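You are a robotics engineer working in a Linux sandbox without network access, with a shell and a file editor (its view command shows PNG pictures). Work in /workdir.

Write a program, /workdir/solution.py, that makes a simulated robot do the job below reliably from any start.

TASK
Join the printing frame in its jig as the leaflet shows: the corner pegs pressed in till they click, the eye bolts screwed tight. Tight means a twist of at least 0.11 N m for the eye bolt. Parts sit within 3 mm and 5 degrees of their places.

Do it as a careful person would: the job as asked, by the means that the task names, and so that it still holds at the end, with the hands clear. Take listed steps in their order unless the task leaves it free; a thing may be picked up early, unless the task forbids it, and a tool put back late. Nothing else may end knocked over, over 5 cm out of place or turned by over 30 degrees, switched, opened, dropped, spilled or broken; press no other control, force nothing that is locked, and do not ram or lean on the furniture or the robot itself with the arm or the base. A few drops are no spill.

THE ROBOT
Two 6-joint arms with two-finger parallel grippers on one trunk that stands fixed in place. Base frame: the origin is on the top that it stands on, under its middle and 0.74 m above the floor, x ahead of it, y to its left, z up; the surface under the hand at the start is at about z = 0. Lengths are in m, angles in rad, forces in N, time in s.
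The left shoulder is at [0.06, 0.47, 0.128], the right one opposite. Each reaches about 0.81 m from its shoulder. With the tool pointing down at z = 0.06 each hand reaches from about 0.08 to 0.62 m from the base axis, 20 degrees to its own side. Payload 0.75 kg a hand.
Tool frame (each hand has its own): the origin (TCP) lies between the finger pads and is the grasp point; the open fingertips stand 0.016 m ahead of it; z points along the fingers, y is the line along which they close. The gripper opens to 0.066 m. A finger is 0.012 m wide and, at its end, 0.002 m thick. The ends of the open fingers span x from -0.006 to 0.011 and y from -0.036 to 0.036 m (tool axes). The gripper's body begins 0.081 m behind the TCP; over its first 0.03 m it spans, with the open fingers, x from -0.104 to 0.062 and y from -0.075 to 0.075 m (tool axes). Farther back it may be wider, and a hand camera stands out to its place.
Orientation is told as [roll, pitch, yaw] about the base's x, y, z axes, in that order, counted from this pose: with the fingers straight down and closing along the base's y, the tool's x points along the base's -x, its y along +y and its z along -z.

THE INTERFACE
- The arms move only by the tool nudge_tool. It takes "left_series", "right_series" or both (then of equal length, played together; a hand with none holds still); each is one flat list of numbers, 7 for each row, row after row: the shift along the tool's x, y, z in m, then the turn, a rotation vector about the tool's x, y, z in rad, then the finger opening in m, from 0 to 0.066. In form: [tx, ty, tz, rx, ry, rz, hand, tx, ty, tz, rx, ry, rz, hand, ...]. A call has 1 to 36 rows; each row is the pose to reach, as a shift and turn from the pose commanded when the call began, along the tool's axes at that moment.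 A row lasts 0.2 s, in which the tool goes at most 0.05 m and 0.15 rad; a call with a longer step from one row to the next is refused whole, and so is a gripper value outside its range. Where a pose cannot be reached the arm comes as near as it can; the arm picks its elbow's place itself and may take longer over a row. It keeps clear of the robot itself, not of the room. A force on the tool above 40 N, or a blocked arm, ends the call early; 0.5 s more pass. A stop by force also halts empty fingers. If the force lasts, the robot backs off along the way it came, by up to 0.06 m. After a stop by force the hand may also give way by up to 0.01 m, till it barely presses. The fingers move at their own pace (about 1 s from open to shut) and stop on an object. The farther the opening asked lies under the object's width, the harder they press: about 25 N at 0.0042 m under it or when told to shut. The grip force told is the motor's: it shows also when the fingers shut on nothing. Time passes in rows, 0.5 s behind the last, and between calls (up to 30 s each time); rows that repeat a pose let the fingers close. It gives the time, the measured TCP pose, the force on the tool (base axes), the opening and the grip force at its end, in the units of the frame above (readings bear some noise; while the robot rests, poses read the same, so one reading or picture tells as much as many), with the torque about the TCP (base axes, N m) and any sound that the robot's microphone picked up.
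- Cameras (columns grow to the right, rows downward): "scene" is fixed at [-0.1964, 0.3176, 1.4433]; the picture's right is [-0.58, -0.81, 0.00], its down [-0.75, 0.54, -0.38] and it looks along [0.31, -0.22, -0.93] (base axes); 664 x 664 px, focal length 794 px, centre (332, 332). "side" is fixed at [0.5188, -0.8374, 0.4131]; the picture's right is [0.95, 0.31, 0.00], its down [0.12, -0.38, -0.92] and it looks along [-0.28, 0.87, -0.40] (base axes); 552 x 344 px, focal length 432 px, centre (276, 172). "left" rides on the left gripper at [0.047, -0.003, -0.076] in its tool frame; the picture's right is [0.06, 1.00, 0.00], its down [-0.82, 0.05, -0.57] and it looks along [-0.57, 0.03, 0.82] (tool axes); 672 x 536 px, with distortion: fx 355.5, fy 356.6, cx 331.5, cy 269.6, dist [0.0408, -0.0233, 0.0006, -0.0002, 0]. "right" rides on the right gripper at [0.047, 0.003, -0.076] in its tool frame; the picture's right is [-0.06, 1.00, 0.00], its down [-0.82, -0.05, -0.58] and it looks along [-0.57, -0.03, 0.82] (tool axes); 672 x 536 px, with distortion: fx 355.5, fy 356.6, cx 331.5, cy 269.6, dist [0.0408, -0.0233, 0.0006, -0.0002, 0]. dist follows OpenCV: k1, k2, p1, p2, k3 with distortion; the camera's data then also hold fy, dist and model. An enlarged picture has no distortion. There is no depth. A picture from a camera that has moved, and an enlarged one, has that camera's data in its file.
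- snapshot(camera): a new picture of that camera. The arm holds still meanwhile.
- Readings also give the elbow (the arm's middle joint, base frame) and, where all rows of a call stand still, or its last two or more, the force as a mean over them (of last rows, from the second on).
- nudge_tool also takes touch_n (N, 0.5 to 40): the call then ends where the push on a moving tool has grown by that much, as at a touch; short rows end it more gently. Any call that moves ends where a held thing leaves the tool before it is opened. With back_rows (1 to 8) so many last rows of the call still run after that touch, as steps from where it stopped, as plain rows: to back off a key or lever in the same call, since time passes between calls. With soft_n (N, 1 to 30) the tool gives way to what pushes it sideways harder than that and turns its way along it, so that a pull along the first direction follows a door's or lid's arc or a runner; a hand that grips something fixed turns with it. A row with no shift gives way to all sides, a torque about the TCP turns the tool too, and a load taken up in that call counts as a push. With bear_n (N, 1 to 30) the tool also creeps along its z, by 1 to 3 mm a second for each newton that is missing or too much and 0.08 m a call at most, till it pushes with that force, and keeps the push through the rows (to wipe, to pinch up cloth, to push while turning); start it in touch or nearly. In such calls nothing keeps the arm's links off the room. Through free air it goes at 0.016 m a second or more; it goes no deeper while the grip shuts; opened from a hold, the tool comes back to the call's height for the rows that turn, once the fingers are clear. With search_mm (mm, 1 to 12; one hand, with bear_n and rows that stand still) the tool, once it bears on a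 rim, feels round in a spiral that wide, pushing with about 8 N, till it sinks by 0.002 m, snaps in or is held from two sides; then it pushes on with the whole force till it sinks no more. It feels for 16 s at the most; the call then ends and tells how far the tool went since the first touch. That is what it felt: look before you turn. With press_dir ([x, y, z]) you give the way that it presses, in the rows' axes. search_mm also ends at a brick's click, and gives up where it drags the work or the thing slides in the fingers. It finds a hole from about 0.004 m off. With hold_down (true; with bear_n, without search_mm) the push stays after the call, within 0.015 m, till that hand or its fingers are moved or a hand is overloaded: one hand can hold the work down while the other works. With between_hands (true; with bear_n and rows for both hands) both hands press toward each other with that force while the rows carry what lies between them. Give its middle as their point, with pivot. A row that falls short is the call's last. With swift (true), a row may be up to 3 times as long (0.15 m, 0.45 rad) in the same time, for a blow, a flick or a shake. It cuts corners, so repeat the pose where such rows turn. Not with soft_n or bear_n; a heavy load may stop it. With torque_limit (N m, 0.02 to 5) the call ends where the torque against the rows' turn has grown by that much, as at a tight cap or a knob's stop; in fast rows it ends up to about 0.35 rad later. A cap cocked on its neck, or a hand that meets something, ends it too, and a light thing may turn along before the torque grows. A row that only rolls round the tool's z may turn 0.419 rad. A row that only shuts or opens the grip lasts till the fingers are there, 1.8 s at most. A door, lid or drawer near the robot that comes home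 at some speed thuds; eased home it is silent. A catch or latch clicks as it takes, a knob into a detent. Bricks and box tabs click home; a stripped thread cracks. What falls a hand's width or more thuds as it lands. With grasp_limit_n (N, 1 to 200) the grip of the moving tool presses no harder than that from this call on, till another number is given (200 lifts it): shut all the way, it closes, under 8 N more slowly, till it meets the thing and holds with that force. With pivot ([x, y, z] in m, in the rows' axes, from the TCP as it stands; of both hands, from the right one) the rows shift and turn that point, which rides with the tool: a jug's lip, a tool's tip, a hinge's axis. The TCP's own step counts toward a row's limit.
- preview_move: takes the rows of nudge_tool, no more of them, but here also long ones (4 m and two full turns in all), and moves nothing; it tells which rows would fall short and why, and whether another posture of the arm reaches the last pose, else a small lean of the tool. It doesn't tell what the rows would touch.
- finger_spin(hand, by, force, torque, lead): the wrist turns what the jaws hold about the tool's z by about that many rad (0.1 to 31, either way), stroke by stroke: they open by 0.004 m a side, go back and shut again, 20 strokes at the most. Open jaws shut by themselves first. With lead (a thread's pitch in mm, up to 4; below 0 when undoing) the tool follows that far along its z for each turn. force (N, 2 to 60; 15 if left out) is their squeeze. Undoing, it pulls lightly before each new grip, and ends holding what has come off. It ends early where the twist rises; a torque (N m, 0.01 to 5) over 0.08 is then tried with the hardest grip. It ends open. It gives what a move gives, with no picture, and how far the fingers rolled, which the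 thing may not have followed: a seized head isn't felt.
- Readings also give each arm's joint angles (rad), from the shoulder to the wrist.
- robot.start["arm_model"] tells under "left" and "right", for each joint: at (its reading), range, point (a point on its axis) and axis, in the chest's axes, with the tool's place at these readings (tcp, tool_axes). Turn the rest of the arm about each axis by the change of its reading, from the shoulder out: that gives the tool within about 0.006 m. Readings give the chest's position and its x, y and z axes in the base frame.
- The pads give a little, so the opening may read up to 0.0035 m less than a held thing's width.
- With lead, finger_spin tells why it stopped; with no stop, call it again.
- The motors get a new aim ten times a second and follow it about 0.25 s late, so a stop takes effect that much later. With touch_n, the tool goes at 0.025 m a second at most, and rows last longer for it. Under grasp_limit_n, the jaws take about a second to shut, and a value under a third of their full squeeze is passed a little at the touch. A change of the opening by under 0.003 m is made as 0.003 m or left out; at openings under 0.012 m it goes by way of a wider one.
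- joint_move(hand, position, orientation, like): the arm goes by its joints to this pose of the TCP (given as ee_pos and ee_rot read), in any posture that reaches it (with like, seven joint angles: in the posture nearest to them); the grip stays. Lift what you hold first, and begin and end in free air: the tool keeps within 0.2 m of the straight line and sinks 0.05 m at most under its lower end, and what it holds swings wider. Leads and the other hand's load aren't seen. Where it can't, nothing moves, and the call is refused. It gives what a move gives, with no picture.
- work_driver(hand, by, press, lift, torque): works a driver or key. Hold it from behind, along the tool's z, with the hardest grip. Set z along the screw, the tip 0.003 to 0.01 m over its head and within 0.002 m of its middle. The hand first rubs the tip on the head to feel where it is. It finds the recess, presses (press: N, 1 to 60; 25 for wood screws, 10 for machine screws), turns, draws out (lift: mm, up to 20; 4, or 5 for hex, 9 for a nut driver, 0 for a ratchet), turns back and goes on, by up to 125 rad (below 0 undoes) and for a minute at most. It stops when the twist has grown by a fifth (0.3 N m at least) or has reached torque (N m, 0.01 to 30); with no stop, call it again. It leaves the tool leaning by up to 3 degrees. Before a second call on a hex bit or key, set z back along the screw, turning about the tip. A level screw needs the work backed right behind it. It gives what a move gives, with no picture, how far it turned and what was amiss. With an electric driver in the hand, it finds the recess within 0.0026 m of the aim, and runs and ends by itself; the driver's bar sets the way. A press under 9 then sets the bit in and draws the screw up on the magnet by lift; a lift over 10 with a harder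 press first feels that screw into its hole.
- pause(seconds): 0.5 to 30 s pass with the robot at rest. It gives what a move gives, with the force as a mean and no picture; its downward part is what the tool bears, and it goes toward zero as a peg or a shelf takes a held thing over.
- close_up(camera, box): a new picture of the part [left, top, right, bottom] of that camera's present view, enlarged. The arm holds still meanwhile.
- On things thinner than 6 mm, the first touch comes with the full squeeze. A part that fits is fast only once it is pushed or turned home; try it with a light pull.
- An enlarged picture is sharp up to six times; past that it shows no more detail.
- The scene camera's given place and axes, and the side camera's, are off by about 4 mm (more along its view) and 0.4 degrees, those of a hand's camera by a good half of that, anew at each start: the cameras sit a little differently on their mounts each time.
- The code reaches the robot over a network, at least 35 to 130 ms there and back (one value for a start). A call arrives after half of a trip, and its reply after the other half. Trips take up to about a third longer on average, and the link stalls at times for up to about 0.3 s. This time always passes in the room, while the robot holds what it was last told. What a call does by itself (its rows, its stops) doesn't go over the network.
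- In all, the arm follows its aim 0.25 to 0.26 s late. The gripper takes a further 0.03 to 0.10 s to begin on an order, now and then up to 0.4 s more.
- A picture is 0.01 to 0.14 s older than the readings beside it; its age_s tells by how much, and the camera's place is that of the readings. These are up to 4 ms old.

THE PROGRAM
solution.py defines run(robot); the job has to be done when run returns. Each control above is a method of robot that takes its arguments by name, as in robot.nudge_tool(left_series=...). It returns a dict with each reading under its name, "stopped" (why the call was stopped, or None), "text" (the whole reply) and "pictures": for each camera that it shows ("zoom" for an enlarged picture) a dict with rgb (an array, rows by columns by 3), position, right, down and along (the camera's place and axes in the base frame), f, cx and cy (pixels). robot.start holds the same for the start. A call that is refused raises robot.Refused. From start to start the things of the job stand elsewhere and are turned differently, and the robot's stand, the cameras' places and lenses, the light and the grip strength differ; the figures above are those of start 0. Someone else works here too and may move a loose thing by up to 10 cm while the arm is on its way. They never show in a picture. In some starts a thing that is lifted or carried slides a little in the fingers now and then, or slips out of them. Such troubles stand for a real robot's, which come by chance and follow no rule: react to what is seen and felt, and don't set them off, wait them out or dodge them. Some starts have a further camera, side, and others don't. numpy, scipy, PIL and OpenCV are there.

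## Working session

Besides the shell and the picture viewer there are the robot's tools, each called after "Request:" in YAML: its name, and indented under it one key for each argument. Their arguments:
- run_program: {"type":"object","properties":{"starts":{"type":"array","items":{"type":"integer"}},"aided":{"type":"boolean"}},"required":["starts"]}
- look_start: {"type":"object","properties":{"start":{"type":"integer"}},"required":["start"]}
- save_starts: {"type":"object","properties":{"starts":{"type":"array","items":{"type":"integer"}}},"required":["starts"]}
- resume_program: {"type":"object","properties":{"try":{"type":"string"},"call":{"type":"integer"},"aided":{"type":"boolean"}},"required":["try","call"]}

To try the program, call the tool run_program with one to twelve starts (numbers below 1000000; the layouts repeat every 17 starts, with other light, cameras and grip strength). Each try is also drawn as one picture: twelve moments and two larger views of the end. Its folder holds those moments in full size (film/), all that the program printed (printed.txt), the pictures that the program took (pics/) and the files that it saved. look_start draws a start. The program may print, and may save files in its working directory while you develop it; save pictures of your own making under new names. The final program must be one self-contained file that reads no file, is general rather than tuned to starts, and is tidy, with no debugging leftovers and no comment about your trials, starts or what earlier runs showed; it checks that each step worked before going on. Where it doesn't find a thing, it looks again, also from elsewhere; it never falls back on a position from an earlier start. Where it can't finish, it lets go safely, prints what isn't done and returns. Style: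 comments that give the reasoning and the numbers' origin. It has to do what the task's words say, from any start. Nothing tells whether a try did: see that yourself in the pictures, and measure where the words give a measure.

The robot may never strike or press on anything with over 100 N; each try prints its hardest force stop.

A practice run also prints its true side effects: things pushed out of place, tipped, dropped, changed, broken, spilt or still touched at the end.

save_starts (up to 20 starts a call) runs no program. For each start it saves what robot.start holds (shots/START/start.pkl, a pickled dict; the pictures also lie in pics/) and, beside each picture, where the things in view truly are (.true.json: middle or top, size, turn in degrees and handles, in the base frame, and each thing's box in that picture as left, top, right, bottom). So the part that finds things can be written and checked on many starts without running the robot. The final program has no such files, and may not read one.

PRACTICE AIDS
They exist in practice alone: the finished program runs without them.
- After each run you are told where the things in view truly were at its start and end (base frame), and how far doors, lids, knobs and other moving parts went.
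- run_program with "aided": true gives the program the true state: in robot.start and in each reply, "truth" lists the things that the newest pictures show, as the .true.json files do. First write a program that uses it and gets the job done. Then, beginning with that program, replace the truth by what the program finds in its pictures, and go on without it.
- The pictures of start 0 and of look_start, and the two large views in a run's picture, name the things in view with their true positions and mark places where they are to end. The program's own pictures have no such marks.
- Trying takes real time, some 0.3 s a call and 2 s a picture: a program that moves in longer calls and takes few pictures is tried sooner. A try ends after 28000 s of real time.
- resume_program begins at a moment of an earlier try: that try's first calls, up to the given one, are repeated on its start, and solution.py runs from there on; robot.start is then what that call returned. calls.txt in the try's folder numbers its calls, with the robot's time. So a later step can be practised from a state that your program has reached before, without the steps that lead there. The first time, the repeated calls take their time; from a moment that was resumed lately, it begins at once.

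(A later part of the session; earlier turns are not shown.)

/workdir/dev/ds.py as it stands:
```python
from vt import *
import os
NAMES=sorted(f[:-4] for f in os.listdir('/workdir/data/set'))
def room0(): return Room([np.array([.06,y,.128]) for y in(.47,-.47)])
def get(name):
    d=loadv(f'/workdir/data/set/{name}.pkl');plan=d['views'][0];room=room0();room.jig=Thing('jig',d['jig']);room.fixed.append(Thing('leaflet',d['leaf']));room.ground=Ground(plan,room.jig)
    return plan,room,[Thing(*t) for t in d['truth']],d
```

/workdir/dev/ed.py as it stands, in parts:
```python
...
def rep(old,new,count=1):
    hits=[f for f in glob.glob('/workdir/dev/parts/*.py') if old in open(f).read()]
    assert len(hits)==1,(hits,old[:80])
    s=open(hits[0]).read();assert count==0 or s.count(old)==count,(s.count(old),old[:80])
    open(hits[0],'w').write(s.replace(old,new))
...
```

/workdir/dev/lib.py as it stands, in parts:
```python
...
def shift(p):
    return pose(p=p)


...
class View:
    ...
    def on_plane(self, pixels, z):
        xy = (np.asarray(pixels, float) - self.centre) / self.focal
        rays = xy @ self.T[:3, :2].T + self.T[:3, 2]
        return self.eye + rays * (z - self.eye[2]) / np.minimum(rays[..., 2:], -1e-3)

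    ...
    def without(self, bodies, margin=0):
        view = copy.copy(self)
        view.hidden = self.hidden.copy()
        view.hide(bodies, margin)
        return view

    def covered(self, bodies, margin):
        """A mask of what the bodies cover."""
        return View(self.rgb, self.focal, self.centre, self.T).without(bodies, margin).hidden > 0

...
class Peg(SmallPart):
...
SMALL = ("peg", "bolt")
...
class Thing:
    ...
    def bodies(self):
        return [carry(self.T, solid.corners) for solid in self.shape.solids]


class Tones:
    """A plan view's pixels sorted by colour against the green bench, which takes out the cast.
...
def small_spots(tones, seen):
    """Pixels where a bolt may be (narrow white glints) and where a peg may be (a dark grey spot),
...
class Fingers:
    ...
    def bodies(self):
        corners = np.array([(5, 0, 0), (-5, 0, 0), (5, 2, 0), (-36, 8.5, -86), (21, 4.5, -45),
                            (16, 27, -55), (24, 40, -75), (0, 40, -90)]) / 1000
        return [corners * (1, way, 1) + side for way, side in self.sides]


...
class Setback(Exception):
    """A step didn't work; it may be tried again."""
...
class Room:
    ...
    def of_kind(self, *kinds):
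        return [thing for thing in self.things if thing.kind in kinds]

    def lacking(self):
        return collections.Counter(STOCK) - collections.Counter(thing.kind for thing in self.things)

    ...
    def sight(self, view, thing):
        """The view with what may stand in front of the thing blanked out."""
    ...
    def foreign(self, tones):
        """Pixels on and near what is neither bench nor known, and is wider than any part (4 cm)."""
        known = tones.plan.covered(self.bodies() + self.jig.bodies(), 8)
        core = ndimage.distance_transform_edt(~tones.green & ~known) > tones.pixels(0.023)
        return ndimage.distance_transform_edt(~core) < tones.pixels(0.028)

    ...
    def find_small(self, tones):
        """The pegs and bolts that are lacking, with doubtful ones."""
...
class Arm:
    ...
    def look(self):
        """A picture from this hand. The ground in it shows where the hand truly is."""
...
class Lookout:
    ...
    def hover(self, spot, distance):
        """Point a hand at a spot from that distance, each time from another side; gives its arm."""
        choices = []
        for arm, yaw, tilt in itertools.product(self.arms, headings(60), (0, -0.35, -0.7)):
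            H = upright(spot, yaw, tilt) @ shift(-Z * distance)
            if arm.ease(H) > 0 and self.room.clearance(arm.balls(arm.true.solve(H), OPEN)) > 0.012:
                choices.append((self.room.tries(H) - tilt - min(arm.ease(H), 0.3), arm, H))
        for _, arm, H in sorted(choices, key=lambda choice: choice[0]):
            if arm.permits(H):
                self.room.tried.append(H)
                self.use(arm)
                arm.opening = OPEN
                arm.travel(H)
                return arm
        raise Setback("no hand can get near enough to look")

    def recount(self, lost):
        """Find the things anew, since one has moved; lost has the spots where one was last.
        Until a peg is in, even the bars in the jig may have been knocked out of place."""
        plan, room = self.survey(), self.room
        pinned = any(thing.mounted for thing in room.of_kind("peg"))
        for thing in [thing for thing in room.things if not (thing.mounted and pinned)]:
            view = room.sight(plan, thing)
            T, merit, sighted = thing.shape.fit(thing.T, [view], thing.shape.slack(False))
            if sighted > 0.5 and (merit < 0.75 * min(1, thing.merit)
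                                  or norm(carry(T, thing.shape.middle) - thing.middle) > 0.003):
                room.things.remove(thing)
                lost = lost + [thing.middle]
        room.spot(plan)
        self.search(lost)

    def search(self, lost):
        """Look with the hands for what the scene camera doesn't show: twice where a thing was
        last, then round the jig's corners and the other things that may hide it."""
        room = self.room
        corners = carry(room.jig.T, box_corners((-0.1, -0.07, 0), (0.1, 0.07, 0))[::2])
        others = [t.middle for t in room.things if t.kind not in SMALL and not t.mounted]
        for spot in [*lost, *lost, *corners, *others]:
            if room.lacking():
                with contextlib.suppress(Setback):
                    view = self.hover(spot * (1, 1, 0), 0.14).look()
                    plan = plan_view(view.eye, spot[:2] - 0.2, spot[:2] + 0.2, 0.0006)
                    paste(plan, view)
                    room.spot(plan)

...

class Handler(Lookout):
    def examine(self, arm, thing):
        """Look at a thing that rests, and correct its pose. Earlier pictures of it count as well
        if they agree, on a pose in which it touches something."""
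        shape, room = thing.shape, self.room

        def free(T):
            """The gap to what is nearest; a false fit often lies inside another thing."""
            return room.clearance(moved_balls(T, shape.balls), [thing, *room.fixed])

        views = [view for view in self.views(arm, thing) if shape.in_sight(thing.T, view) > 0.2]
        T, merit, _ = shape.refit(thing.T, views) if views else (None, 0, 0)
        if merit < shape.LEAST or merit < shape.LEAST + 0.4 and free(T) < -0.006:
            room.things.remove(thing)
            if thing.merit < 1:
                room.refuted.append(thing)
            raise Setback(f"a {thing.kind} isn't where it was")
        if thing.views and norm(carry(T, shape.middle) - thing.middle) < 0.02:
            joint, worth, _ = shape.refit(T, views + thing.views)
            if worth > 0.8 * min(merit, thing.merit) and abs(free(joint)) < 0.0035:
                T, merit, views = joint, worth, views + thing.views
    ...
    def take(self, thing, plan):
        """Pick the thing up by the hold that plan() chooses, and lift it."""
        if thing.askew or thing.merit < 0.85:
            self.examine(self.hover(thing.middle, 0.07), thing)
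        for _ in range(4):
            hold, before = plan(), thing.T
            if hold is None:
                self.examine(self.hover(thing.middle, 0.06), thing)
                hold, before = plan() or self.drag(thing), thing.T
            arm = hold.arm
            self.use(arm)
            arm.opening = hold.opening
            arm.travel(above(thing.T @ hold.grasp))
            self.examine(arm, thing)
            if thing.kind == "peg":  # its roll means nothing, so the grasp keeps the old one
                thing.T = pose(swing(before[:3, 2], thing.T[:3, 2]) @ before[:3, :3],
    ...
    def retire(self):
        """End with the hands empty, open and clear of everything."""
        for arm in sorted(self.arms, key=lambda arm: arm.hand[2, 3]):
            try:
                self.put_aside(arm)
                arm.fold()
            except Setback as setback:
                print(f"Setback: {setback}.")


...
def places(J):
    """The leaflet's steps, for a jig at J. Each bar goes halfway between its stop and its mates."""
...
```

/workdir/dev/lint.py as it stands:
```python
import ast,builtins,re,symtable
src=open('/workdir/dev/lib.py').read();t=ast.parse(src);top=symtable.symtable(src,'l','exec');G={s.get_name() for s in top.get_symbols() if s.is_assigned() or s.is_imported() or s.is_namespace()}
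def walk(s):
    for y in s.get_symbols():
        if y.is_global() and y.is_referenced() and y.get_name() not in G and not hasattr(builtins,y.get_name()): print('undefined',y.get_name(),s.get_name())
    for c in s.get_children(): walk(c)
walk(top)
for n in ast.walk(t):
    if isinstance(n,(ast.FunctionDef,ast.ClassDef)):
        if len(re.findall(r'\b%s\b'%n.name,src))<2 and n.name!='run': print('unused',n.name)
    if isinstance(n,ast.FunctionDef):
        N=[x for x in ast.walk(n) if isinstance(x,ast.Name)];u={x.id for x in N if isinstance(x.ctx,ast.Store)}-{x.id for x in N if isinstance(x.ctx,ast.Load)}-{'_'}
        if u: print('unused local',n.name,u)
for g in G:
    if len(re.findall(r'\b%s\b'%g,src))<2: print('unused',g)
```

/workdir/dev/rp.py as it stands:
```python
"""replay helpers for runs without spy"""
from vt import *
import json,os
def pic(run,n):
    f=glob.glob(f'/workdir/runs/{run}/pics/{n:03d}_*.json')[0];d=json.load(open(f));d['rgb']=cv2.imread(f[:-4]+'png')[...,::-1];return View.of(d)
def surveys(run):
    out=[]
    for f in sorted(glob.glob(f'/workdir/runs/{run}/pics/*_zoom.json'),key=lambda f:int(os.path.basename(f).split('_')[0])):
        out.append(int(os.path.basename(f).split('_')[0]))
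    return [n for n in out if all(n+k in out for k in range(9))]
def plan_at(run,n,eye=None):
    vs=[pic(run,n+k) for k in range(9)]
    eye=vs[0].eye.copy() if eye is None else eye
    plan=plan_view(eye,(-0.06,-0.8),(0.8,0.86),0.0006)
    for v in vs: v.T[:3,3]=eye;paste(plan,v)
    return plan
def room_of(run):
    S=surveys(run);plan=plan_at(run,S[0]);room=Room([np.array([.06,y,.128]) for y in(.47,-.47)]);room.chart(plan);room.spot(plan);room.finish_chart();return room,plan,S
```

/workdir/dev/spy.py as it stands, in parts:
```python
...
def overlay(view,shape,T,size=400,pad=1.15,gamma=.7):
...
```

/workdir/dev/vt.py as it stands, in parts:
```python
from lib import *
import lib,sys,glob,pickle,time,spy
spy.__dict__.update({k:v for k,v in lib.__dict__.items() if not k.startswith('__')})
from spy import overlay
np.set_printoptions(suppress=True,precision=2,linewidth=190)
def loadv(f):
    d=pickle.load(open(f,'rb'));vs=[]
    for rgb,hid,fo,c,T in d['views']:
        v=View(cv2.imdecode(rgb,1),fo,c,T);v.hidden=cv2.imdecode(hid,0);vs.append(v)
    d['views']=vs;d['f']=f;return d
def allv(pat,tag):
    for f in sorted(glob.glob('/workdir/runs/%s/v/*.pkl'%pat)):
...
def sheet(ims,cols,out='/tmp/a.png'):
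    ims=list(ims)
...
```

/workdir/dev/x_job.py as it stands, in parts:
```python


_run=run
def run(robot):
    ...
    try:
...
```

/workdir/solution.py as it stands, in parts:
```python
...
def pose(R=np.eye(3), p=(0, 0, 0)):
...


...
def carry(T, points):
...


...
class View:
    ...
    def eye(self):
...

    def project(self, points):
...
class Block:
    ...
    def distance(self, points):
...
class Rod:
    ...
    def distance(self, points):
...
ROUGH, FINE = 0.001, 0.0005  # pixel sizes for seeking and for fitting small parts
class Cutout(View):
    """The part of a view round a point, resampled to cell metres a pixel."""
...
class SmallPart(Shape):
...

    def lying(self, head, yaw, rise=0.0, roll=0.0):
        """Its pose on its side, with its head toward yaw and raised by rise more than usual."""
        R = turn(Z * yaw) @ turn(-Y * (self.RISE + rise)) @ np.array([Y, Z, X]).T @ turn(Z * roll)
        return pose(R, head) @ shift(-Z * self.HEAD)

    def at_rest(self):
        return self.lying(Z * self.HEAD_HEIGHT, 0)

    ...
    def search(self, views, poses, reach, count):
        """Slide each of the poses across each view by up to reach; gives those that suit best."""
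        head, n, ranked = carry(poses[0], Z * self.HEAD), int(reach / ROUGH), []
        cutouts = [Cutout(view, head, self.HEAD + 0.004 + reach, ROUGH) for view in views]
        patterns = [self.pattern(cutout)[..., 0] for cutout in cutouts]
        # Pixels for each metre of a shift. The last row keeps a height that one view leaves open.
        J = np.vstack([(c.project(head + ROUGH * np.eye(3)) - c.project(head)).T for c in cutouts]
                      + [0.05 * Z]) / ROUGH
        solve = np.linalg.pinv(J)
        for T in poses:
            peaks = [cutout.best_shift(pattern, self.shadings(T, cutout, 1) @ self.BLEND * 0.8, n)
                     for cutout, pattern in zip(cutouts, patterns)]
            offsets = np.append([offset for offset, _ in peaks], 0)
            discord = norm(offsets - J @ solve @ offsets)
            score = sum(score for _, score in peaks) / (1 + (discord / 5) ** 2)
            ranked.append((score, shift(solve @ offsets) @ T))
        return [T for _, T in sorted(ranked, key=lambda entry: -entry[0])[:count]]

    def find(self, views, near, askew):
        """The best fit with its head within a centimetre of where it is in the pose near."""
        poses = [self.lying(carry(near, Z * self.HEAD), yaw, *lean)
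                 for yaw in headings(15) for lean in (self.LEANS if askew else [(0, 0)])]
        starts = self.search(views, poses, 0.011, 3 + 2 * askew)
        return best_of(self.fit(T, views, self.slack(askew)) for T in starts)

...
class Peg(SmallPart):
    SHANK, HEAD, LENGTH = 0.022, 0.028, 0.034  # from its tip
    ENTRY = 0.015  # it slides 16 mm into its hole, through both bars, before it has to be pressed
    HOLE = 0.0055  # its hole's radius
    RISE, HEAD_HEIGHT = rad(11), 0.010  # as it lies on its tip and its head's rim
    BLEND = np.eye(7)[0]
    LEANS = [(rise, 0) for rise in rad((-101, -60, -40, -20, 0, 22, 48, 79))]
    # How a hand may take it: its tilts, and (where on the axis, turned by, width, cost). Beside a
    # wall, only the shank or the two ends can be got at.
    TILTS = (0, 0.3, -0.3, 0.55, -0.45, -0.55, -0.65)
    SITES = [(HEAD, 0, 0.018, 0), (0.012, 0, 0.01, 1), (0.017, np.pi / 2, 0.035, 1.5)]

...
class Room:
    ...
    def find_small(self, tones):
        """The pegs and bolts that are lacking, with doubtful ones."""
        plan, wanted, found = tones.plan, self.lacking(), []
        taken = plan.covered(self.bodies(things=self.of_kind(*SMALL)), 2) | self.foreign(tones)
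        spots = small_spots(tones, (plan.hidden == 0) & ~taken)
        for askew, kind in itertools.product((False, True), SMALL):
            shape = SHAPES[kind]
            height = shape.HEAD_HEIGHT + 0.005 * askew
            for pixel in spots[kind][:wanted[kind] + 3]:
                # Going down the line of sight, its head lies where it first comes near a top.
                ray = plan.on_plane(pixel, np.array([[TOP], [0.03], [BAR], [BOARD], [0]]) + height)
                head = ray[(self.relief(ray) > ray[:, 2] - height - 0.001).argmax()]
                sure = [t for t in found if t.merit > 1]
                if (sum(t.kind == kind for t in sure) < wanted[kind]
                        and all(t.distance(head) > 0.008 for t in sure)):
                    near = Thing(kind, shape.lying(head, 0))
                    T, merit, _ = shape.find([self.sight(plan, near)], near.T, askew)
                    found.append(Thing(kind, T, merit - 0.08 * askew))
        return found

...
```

```bash
cd /workdir/dev; cat > t_tmp.py <<'EOF'
from rp import *
run='039_start105'
room,plan,S=room_of(run)
P=list(places(room.jig.T))
p=plan_at(run,889,plan.eye)
room.things=room.of_kind('peg holder','bolt holder')+[Thing(q.kind,q.T) for q in P[:4]]+[Thing('peg',shift(-Z*Peg.SHANK)@q.T) for q in P[4:7]]
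tones=Tones(p.without(room.bodies(things=room.fixed),1))
taken = p.covered(room.bodies(things=room.of_kind(*SMALL)), 2) | room.foreign(tones)
sp=small_spots(tones,(tones.plan.hidden==0)&~taken)
print([ (p.on_plane(x,.008)*1e3).round() for x in sp['peg']])
F=room.find_small(tones)
ims=[]
for t in F:
    print(t.kind,t.middle*1e3,t.merit,t.askew)
    if t.kind=='peg': ims.append(overlay(room.sight(tones.plan,t),t.shape,t.T,300,1.6))
sheet(ims,4)
pickle.dump((room,p),open('/tmp/r105.pkl','wb'))
EOF
./py t_tmp.py
```

```text
[array([193., 102.,   8.]), array([-59., 421.,   8.]), array([ 466., -762.,    8.]), array([262., 139.,   8.])]
peg [196.12  95.7    7.91] 0.7516632628812356 False
peg [-52.44 416.55   7.77] 0.3836696313694128 False
peg [ 460.03 -760.67    7.96] 0.28942937637818483 False
peg [274.37 141.98   7.83] 0.4971341459067797 False
bolt [344.61 -38.84  20.51] 1.024763950653334 False
bolt [286.49 138.08   8.13] 0.20509116166811997 False
bolt [489.56 240.92   8.03] 0.029047941870828233 False
peg [195.45  95.18  12.7 ] 0.6369052147705037 False
peg [-51.46 410.29  23.13] 0.3425328300401602 True
peg [ 445.44 -763.26   16.63] 0.29799152690430225 True
peg [271.29 141.29  26.03] 0.5763484872648897 True
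bolt [274.51 144.82   7.14] 1.0759442153655927 True
```

View /tmp/a.png

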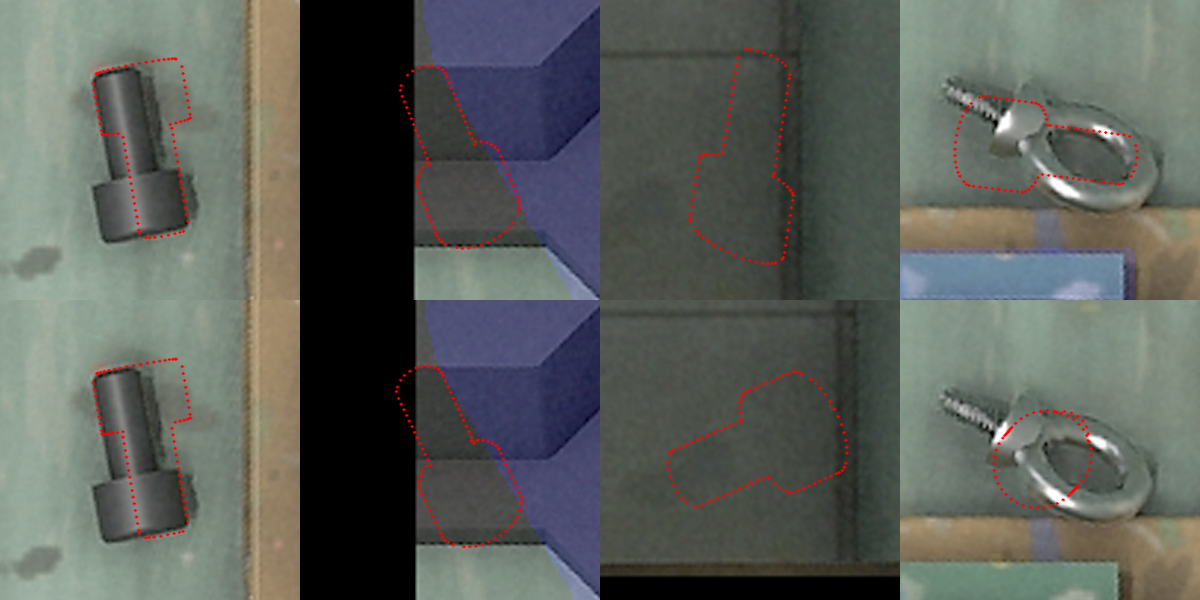

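```bash
cd /workdir/dev; sed -n 111,266p parts/d_shapes.py
```

```text
class Shape:
    """Solids, round holes in their tops as (x, y, z, radius), and whether it is all black."""
    # How far it may have slid along, and turned about, the axes of a hand that holds it.
    GRIPPED = (0.003, 0.0007, 0.003, 0.02, 0.1, 0.02)
    # The merit below which a fit is false, and that from which no other attitude need be tried.
    LEAST, SURE = 0.68, 1.0

    def __init__(self, solids, holes=(), black=False):
        self.solids, self.black = solids, black
        self.holes = np.array(holes, float).reshape(-1, 4)
        self.corners = np.vstack([solid.corners for solid in solids])
        self.middle = (self.corners.min(0) + self.corners.max(0)) / 2
        self.radius = norm(self.corners - self.middle, axis=1).max()
        spread = np.vstack([self.corners * (share, 1, 1) for share in (1, 0.8, 0.5, 0.2)])
        self.balls = np.c_[spread, np.zeros(len(spread))]  # points all over it, for collisions

    def distance(self, points):
        return np.min([solid.distance(points) for solid in self.solids], 0)

    def edges(self, eye):
        """Visible edges; a last column is 1 where the inner side is known to be the darker."""
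        rows = np.vstack([solid.edges(eye) for solid in self.solids])
        rows = np.c_[rows, np.full(len(rows), float(self.black))]
        n = circle(20)
        rows = np.vstack([rows] + [np.c_[hole[:3] + n * hole[3], np.cross(Z, n), n, np.ones(20)]
                                   for hole in self.holes])
        steps = np.r_[0, np.geomspace(0.001, 0.04, 14)]
        if self.black:  # black on black doesn't show either
            steps = np.r_[steps, -steps]
        sight = rows[:, :3] + steps[:, None, None] * unit(eye - rows[:, :3])
        return rows[self.distance(sight).min(0) > -0.0002]

    def in_sight(self, T, view):
        return view.look_at(carry(T, self.balls[None, :, :3]))[1].mean()

    def at_rest(self):
        return np.eye(4)

    def underside(self):
        grid = ground_grid((-1, -1), (1.01, 1.01), 0.1, -1).reshape(-1, 3) * (0.95, 0.85, 1)
        return np.vstack([block.middle + grid * block.half for block in self.solids])

    def grounded(self, R):
        """Its pose when turned by R, with its middle over the origin and its lowest point at 0."""
        T = pose(R) @ shift(-self.middle)
        return shift(-Z * carry(T, self.corners)[:, 2].min()) @ T

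    def likenesses(self, T):
        """Poses that a fit may have mistaken for one another."""
        return [T]

    def leans(self, T):
        """Whether it lies otherwise than on level ground."""
        return False

    def slack(self, askew):
        return LEVEL + askew * np.array([0, 0, 0.004, 0.15, 0.15, 0])

    def refit(self, start, views):
        """Like fit; but where it leans or suits poorly, it is sought in all attitudes."""
        askew = self.leans(start)
        fit = self.fit(self.fit(start, views, self.slack(askew))[0], views, self.slack(askew))
        if askew or fit[1] < self.SURE:
            other = self.find(views, start, True)
            return other if other[1] > fit[1] + 0.1 * (not askew) else fit
        return fit

    def fit_held(self, start, views, slack):
        return self.fit(start, views, slack)

    def fit(self, start, views, slack):
        """Its pose near start, a merit (1 leaves no doubt: for wood, 60 % of the edges met), and
        the share of it that is in sight."""
        T, met, sighted = fit_edges(self, start, views, slack)
        return T, met / 0.6, sighted


class Bar(Shape):
    """A bar that is dropped may land on any of its four long faces."""
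    LEAST, SURE = 1.15, 1.42  # even with the wrong face up, 80 % of its edges may be met

    def __init__(self, blocks, holes):
        super().__init__(blocks, holes)
        # For each quarter turn: the axes in which it then stands level, and its shape in them.
        self.faces = [(np.eye(4), Shape(blocks, holes))]
        for quarter in (1, 2, 3):
            T = self.grounded(turn(X * quarter * np.pi / 2))
            rolled = [Block(*carry(T, block.corners[[0, -1]])) for block in blocks]
            through = [(x, 0, max(block.top_at(x) for block in rolled), r)
                       for x, _, _, r in holes if quarter == 2]
            self.faces.append((inv(T), Shape(rolled, through)))

    def quarter(self, T):
        return int(round(np.arctan2(T[2, 1], T[2, 2]) / (np.pi / 2)))

    def leans(self, T):
        return between(T[2, :3] @ self.faces[self.quarter(T)][0][:3, :3], Z) > 0.02

    def likenesses(self, T):
        """Its long edges outvote its ends and holes, so a fit may be off along them."""
        return [T @ shift(X * along) for along in (0, 0.006, -0.006, 0.012, -0.012)]

    def find(self, views, near, askew):
        """The best fit from poses round near, with each face up, and nearer or farther."""
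        along, slack, fits = near[:3, 0], self.slack(askew), []
        sight = unit(views[-1].eye - near[:3, 3])
        steps = [np.r_[sight * depth, along * roll + np.cross(Z, along) * pitch]
                 for depth in np.arange(-2, 4) * 0.007
                 for roll in (0, 0.3, -0.3) for pitch in (0, 0.07, -0.07)]
        for quarter in range(4):
            centred = near @ shift(self.middle) @ pose(turn(X * quarter * np.pi / 2))
            starts = [nudged(centred, step) @ shift(-self.middle) for step in steps]
            T = best_of(self.fit(start, views, slack) for start in starts)[0]
            fits += [self.fit(start, views, slack) for start in self.likenesses(T)]
        return best_of(fits)

    def fit(self, start, views, slack):
        axes, shape = self.faces[self.quarter(start)]
        T, merit, sighted = shape.fit(start @ axes, views, slack)
        return T @ inv(axes), merit, sighted


class Mouth:
    """The rim of a dark hole."""
    middle = np.zeros(3)

    def __init__(self, radius):
        n = circle(40)
        self.rows = np.c_[n * radius, np.cross(Z, n), n, np.ones(len(n))]

    def edges(self, eye):
        return self.rows


ROUGH, FINE = 0.001, 0.0005  # pixel sizes for seeking and for fitting small parts


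class Cutout(View):
    """The part of a view round a point, resampled to cell metres a pixel."""

    def __init__(self, view, middle, radius, cell):
        self.cell, zoom, half = cell, view.scale(middle) * cell, int(radius / cell)
        pixels = view.project(middle) + ground_grid((-half, -half), (half, half), 1)[..., :2] * zoom
        self.seen = view.sample(pixels)[1]
        colours = np.mean([view.sample(pixels + 0.4 * zoom * way[:2])[0] for way in circle(4)], 0)
        super().__init__(colours, view.focal / zoom, (view.centre - pixels[0, 0]) / zoom, view.T)

    def best_shift(self, pattern, template, reach):
        """The shift in pixels at which the template explains most of the pattern, and how much."""
        template = np.float32(template[reach:-reach, reach:-reach])
        gain = (2 * cv2.matchTemplate(np.float32(pattern), template, cv2.TM_CCORR)
                - cv2.matchTemplate(np.float32(self.seen), template ** 2, cv2.TM_CCORR))
        _, best, _, at = cv2.minMaxLoc(gain)
        return np.subtract(at, reach), best
```

```bash
cd /workdir/dev; sed -n 392,463p parts/d_shapes.py; cat t_peg.py ed.py
```

```text
class EyeBolt(SmallPart):
    SHANK, HEAD, LENGTH = 0.0135, 0.0317, 0.046  # from its tip
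    ENTRY = 0.008  # its thread takes hold some 7 mm down the insert
    HOLE, EYE = 0.0033, 0.028  # the insert's radius, and the width of its eye
    RISE, HEAD_HEIGHT = rad(-10), 0.0066  # as it lies on its collar and its eye
    BLEND = np.array([0.22, -0.2, -0.23, -0.15, 0.8, -0.1, -1.4])  # its usual shading
    GRIPPED = (0.002, 0.0007, 0.0015, 0.06, 0.1, 0.06)
    LEANS = list(itertools.product((-1.1, -0.7, -0.3, 0.1, 0.5), (-1, -0.5, 0, 0.5, 1, 1.6)))
    TILTS = (0, 0.3, -0.3, 0.55, -0.55, -0.7, -0.75)
    SITES = [(HEAD, 0, EYE, 0), (HEAD, 0.6, EYE, 0.8), (HEAD, -0.6, EYE, 0.8), (0.006, 0, 0.005, 1)]

    def __init__(self):
        super().__init__([Rod((0, 0.0018), (0.0013, 0.0029), (0.015, 0.0029)),
                          Rod((self.SHANK, 0.0078), (0.0153, 0.0076), (0.0195, 0.0042)),
                          Ring(self.HEAD, 0.0112, 0.0031)], black=False)

    def likenesses(self, T):
        """The eye is round, so a fit may get it right and yet lay the shank on its shadow."""
        return [T @ pose(turn(Y * angle), Z * self.HEAD) @ shift(-Z * self.HEAD)
                for angle in (0, 0.1, -0.1, 0.2, -0.2, 0.32, -0.32)]

    fit_held = Shape.fit  # between the black fingers it mirrors them, and has an outline

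    def refit(self, start, views):
        """Its shading and its outline may each mislead, but seldom both; so both are to judge."""
        slack = self.slack(False)
        starts = [start, *self.likenesses(super().refit(start, views)[0])]
        fits = [self.fit(T, views, slack) for T in starts]
        return best_of((T, (merit + self.fit_held(T, views, slack / 3)[1]) / 2, sighted)
                       for T, merit, sighted in fits)

    def pattern(self, cutout):
        """What stands out from a median twice as wide as its wire: that takes away the ground and
        the straight edges of bigger things. Contrasts over 30 % count for little more."""
        ground = median(cutout.rgb, cutout.seen, 0.016 / cutout.cell)
        return np.tanh((opponents(cutout.rgb) - opponents(ground)) / 0.3) * cutout.seen[..., None]

    def fit(self, start, views, slack):
        """Polished steel mirrors the bench, so its outline fades and its glints pose as edges:
        it is fitted by drawing, in the blend of shadings that suits best. A merit of 1 (the usual
        blend explains 42 % of the light and dark) leaves no doubt."""
        if start[2, 2] > 0.9:
            return super().fit(start, views, slack)
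        basis = np.diag(slack) if np.ndim(slack) == 1 else np.asarray(slack)
        centred, back = start @ shift(self.middle), shift(-self.middle)
        cutouts = [Cutout(view, centred[:3, 3], 0.03, FINE) for view in views]
        patterns, x = [self.pattern(cutout) for cutout in cutouts], np.zeros(basis.shape[1])
        probes = np.diag(0.0004 / norm(basis.T * (1, 1, 1, 0.015, 0.015, 0.015), axis=1))
        for soft in (3, 3, 2, 2, 1.5, 1.2):
            information, pull, merits = np.eye(len(x)), -x, []
            for cutout, pattern in zip(cutouts, patterns):
                drawn = [self.shadings(nudged(centred, basis @ (x + step)) @ back, cutout, soft)
                         for step in (0 * x, *probes, *-probes)]
                near = grow(drawn[0][..., 0] > 0.2, 6) & cutout.seen
                layers, pattern = drawn[0][near], blur(pattern, soft - 0.5)[near]
                solve = np.linalg.solve(layers.T @ layers + 40 * np.eye(layers.shape[1]), layers.T)
                usual, light = layers @ self.BLEND, pattern[:, 0]
                blend = np.outer(self.BLEND, X) + solve @ (pattern - np.outer(usual, X))
                miss = pattern - layers @ blend
                J = np.stack([(a[near] - b[near]) @ blend / (2 * size) for a, b, size
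                              in zip(drawn[1:], drawn[1 + len(x):], probes.diagonal())])
                J = (J - 0.7 * layers @ (solve @ J)).reshape(len(x), -1)
                # The pattern is good to 0.2, and some 25 neighbouring pixels share their errors.
                w = 1 / (1 + (miss.ravel() / 0.3) ** 2) / (25 * 0.2 ** 2)
                information, pull = information + J * w @ J.T, pull + J * w @ miss.ravel()
                merits.append((usual @ light, usual @ usual, light @ light + 0.02 * len(light)))
            x += np.linalg.solve(information, pull)
        T, (shared, expected, present) = nudged(centred, basis @ x) @ back, np.sum(merits, 0)
        sighted = max(self.in_sight(T, view) for view in views)
        explained = shared * abs(shared) / (expected * present + 1)
        return T, explained / 0.42 * min(1, sighted / 0.75), sighted

from ds import *
from multiprocessing import Pool
cv2.setNumThreads(1)
def crops(n):
    plan,room,truth,d=get(n);room.things=[t for t in truth if t.kind not in SMALL];out=[]
    tones=Tones(plan.without(room.bodies(things=room.fixed),1));px=small_spots(tones,tones.plan.hidden==0)['peg']
    for t in truth:
        if t.kind=='peg' and t.middle[2]<.028 and len(px):
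            heads=plan.on_plane(px,room.ground.height(t.middle)+.01);k=norm(heads-t.middle,axis=1).argmin()
            near=Thing('peg',t.shape.lying(heads[k],0));v=room.sight(plan,near);c=np.maximum(v.project(t.middle).astype(int)-110,0)
            w=View(v.rgb[c[1]:c[1]+220,c[0]:c[0]+220].copy(),v.focal,v.centre-c,v.T);w.hidden=v.hidden[c[1]:c[1]+220,c[0]:c[0]+220].copy()
            out.append((n,w,near.T,t.middle,k))
    return out
def one(c):
    n,w,T0,m,k=c;sh=SHAPES['peg']
    if norm(carry(T0,Z*sh.HEAD)-m)>.03: return T0,0,99
    T,merit,_=sh.find([w],T0,False);return T,merit,norm(carry(T,sh.middle)-m)*1e3
if __name__=='__main__':
    if not os.path.exists('../data/pegcrops.pkl'): pickle.dump(sum(Pool(2).map(crops,NAMES),[]),open('../data/pegcrops.pkl','wb'))
    C=pickle.load(open('../data/pegcrops.pkl','rb'));R=Pool(2).map(one,C)
    M=np.array([r[1:] for r in R]);print(len(M),'nospot',(M[:,1]==99).sum(),'off>3',(M[:,1]>3).sum(),'merit<1',(M[:,0]<1).sum(),'<.85',(M[:,0]<.85).sum(),'mean %.3f'%M[:,0].mean())
    sheet([cv2.putText(overlay(c[1],SHAPES['peg'],r[0],160,1.5),'%s %.2f %.0f'%(c[0],r[1],r[2]),(3,12),0,.4,(255,255,0)) for c,r in zip(C,R) if 3<r[2]<99][:32],8)
import glob,re
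def rep(old,new,count=1):
    hits=[f for f in glob.glob('/workdir/dev/parts/*.py') if old in open(f).read()]
    assert len(hits)==1,(hits,old[:80])
    s=open(hits[0]).read();assert count==0 or s.count(old)==count,(s.count(old),old[:80])
    open(hits[0],'w').write(s.replace(old,new))
def redef(name,new,cls=None):
    """replace a def/class (top level, or a method of cls) by new text"""
    for f in glob.glob('/workdir/dev/parts/*.py'):
        s=open(f).read();start=0
        if cls:
            m=re.search(r'^class %s\b'%cls,s,re.M)
            if not m: continue
            start=m.start()
        ind='    ' if cls else ''
        m=re.compile(r'^(%s@\w+\n)?%s(def|class) %s\b'%(ind,ind,name),re.M).search(s,start)
        if not m: continue
        e=re.compile(r'\n+(?=^ {0,%d}[^ \n])|\n*\Z'%len(ind),re.M).search(s,m.end())
        new=new.strip('\n')
        open(f,'w').write(s[:m.start()]+new+s[e.start():] if new else s[:m.start()]+s[e.end():]);return
    raise KeyError(name)
```

```bash
cd /workdir/dev; cp ../solution.py ../data/solution_v6.py; time ./py t_peg.py; cat > e_tmp.py <<'EOF'
from ed import *
rep('''    def lying(self, head, yaw, rise=0.0, roll=0.0):
        """Its pose on its side, with its head toward yaw and raised by rise more than usual."""''','''    def lying(self, mark, yaw, rise=0.0, roll=0.0):
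        """Its pose on its side, with its head toward yaw and raised by rise more than usual."""''')
rep("return pose(R, head) @ shift(-Z * self.HEAD)","return pose(R, mark) @ shift(-Z * self.MARK)")
rep("return self.lying(Z * self.HEAD_HEIGHT, 0)","return self.lying(Z * self.HEAD_HEIGHT, 0) @ shift(Z * (self.MARK - self.HEAD))")
rep("head, n, ranked = carry(poses[0], Z * self.HEAD)","mark, n, ranked = carry(poses[0], Z * self.MARK)")
rep("Cutout(view, head, self.HEAD + 0.004 + reach, ROUGH)","Cutout(view, mark, self.MARK + 0.004 + reach, ROUGH)")
rep("(c.project(head + ROUGH * np.eye(3)) - c.project(head))","(c.project(mark + ROUGH * np.eye(3)) - c.project(mark))")
rep('''with its head within a centimetre of where it is in the pose near."""
        poses = [self.lying(carry(near, Z * self.HEAD), yaw, *lean)''','''with its mark within a centimetre of where it is in the pose near."""
        poses = [self.lying(carry(near, Z * self.MARK), yaw, *lean)''')
rep('''    SHANK, HEAD, LENGTH = 0.022, 0.028, 0.034  # from its tip
''','''    SHANK, HEAD, LENGTH = 0.022, 0.028, 0.034  # from its tip
    MARK = 0.021  # where it catches the eye: the middle of its dark patch
''')
rep('''    SHANK, HEAD, LENGTH = 0.0135, 0.0317, 0.046  # from its tip
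''','''    SHANK, HEAD, LENGTH = 0.0135, 0.0317, 0.046  # from its tip
    MARK = HEAD
''')
rep('''                # Going down the line of sight, its head lies where it first comes near a top.''','''                # Going down the line of sight, it lies where it first comes near a top.''')
rep("                head = ray[(self","                mark = ray[(self")
rep("all(t.distance(head) > 0.008","all(t.distance(mark) > 0.008")
rep("shape.lying(head, 0))","shape.lying(mark, 0))")
EOF
./py e_tmp.py; grep -n "lying(" parts/*; cat build.py
```

```text
334 nospot 3 off>3 13 merit<1 44 <.85 9 mean 1.138
parts/d_shapes.py:290:    def lying(self, mark, yaw, rise=0.0, roll=0.0):
parts/d_shapes.py:296:        return self.lying(Z * self.HEAD_HEIGHT, 0) @ shift(Z * (self.MARK - self.HEAD))
parts/d_shapes.py:340:        poses = [self.lying(carry(near, Z * self.MARK), yaw, *lean)
parts/g_room.py:166:                    near = Thing(kind, shape.lying(mark, 0))
import glob,sys
src=''.join(open(f).read() for f in sorted(glob.glob('/workdir/dev/parts/*.py')))
src=src.rstrip('\n')+'\n'
open('/workdir/dev/lib.py','w').write(src)
if len(sys.argv)>1:
    extra=open(sys.argv[1]).read() if sys.argv[1]!='final' else ''
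    open('/workdir/solution.py','w').write(src+extra)
real	0m22.598s
user	0m43.435s
sys	0m0.170s
```

```bash
cd /workdir/dev; ./py build.py; rm ../data/pegcrops.pkl; sed -i 's/Z\*sh.HEAD/Z*sh.MARK/' t_peg.py; time ./py t_peg.py; cp /tmp/a.png /tmp/b.png; ./py t_tmp.py | head -4
```

```text
334 nospot 3 off>3 14 merit<1 48 <.85 12 mean 1.131
[array([193., 102.,   8.]), array([-59., 421.,   8.]), array([ 466., -762.,    8.]), array([262., 139.,   8.])]
peg [191.92  95.13   9.08] 1.119186046511628 False
bolt [344.61 -38.84  20.51] 1.024763950653334 False
bolt [286.49 138.08   8.13] 0.20509116166811997 False
real	1m8.177s
user	2m1.524s
sys	0m9.927s
```

View /tmp/b.png

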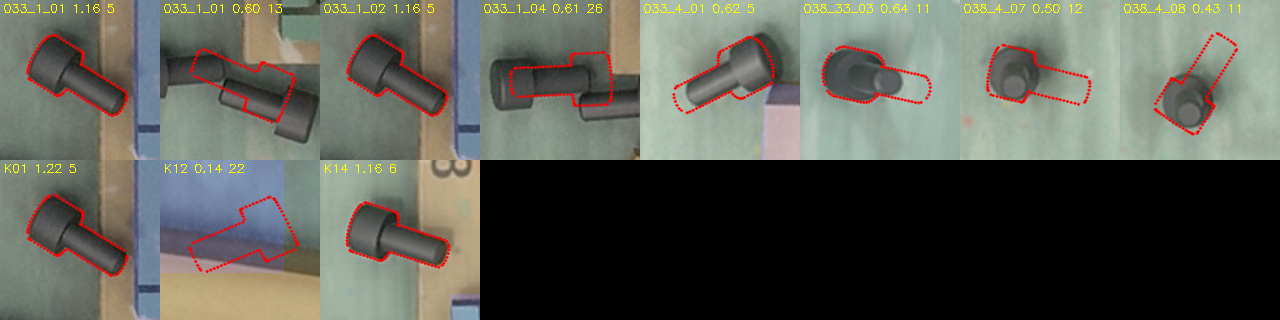

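```bash
cd /workdir/dev; cat > e_tmp.py <<'EOF'
from ed import *
rep('''each time from another side; gives its arm."""''','''each time from another side. Gives its arm,
        or None where no hand can get there."""''')
rep('''        raise Setback("no hand can get near enough to look")
''','')
rep('''            if room.lacking():
                with contextlib.suppress(Setback):
                    view = self.hover(spot * (1, 1, 0), 0.14).look()
''','''            with contextlib.suppress(Setback):
                arm = room.lacking() and self.hover(spot * (1, 1, 0), 0.14)
                if arm:
                    view = arm.look()
''')
rep('''class Handler(Lookout):
''','''class Handler(Lookout):
    def dismiss(self, thing, why):
        """Give up a find; a doubtful one will count for less if it is made again."""
        self.room.things.remove(thing)
        if thing.merit < 1:
            self.room.refuted.append(thing)
        raise Setback(f"a {thing.kind} {why}")

    def visit(self, thing, distance):
        arm = self.hover(thing.middle, distance) or self.dismiss(thing, "seems to be out of reach")
        self.examine(arm, thing)

''')
rep('''            room.things.remove(thing)
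            if thing.merit < 1:
                room.refuted.append(thing)
            raise Setback(f"a {thing.kind} isn't where it was")
''','''            self.dismiss(thing, "isn't where it was")
''')
rep("self.examine(self.hover(thing.middle, 0.07), thing)","self.visit(thing, 0.07)")
rep("self.examine(self.hover(thing.middle, 0.06), thing)","self.visit(thing, 0.06)")
EOF
./py e_tmp.py; ./py build.py; ./py lint.py; for k in 100 102 104 106 107 108 110; do echo "== $k"; sed 's/Setback: //' ../runs/039_start$k/printed.txt | tr '\n' ' '; echo; done
```

```text
unused run
== 100
the near left peg doesn't stand in its hole. the fingers missed a peg. the fingers missed a peg. a peg has slipped from the fingers. the right arm can't reach there. The frame is joined. 
== 102
the dark long bar has come to lie beside its place. the left short bar has come to lie beside its place. the left short bar has come to lie beside its place. the left short bar has come to lie beside its place. the left short bar has come to lie beside its place. The frame is joined. 
== 104
a bolt isn't where it was. a bolt isn't where it was. a bolt isn't where it was. a bolt is missing. The frame is joined. 
== 106
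a peg had to be drawn into the open. a peg had to be drawn into the open. a peg had to be drawn into the open. The frame is joined. 
== 107
a short bar won't go into the jig. a bolt isn't where it was. a bolt is missing. a bolt is missing. The frame is joined. 
== 108
a peg has slipped from the fingers. a bolt has slipped from the fingers. The frame is joined. 
== 110
a peg has slipped from the fingers. a peg had to be drawn into the open. a peg has slipped from the fingers. The frame is joined. 
```

View /workdir/runs/039_start102/film.png

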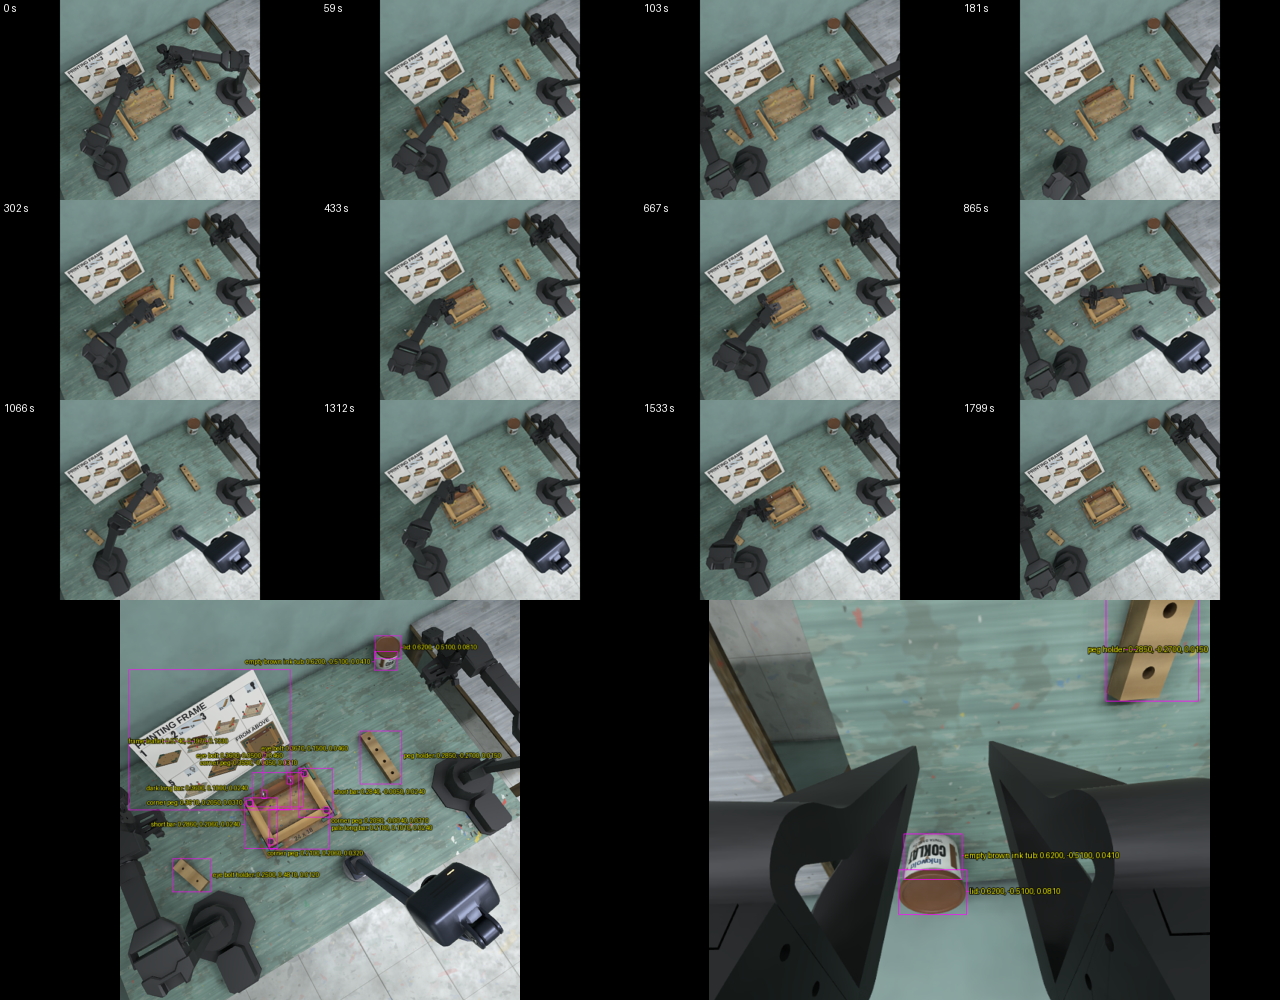

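```bash
cd /workdir/dev; ./py build.py x_job.py; df -h /workdir | tail -1
```

```text
/dev/vda        252G   22G   61G  27% /
```

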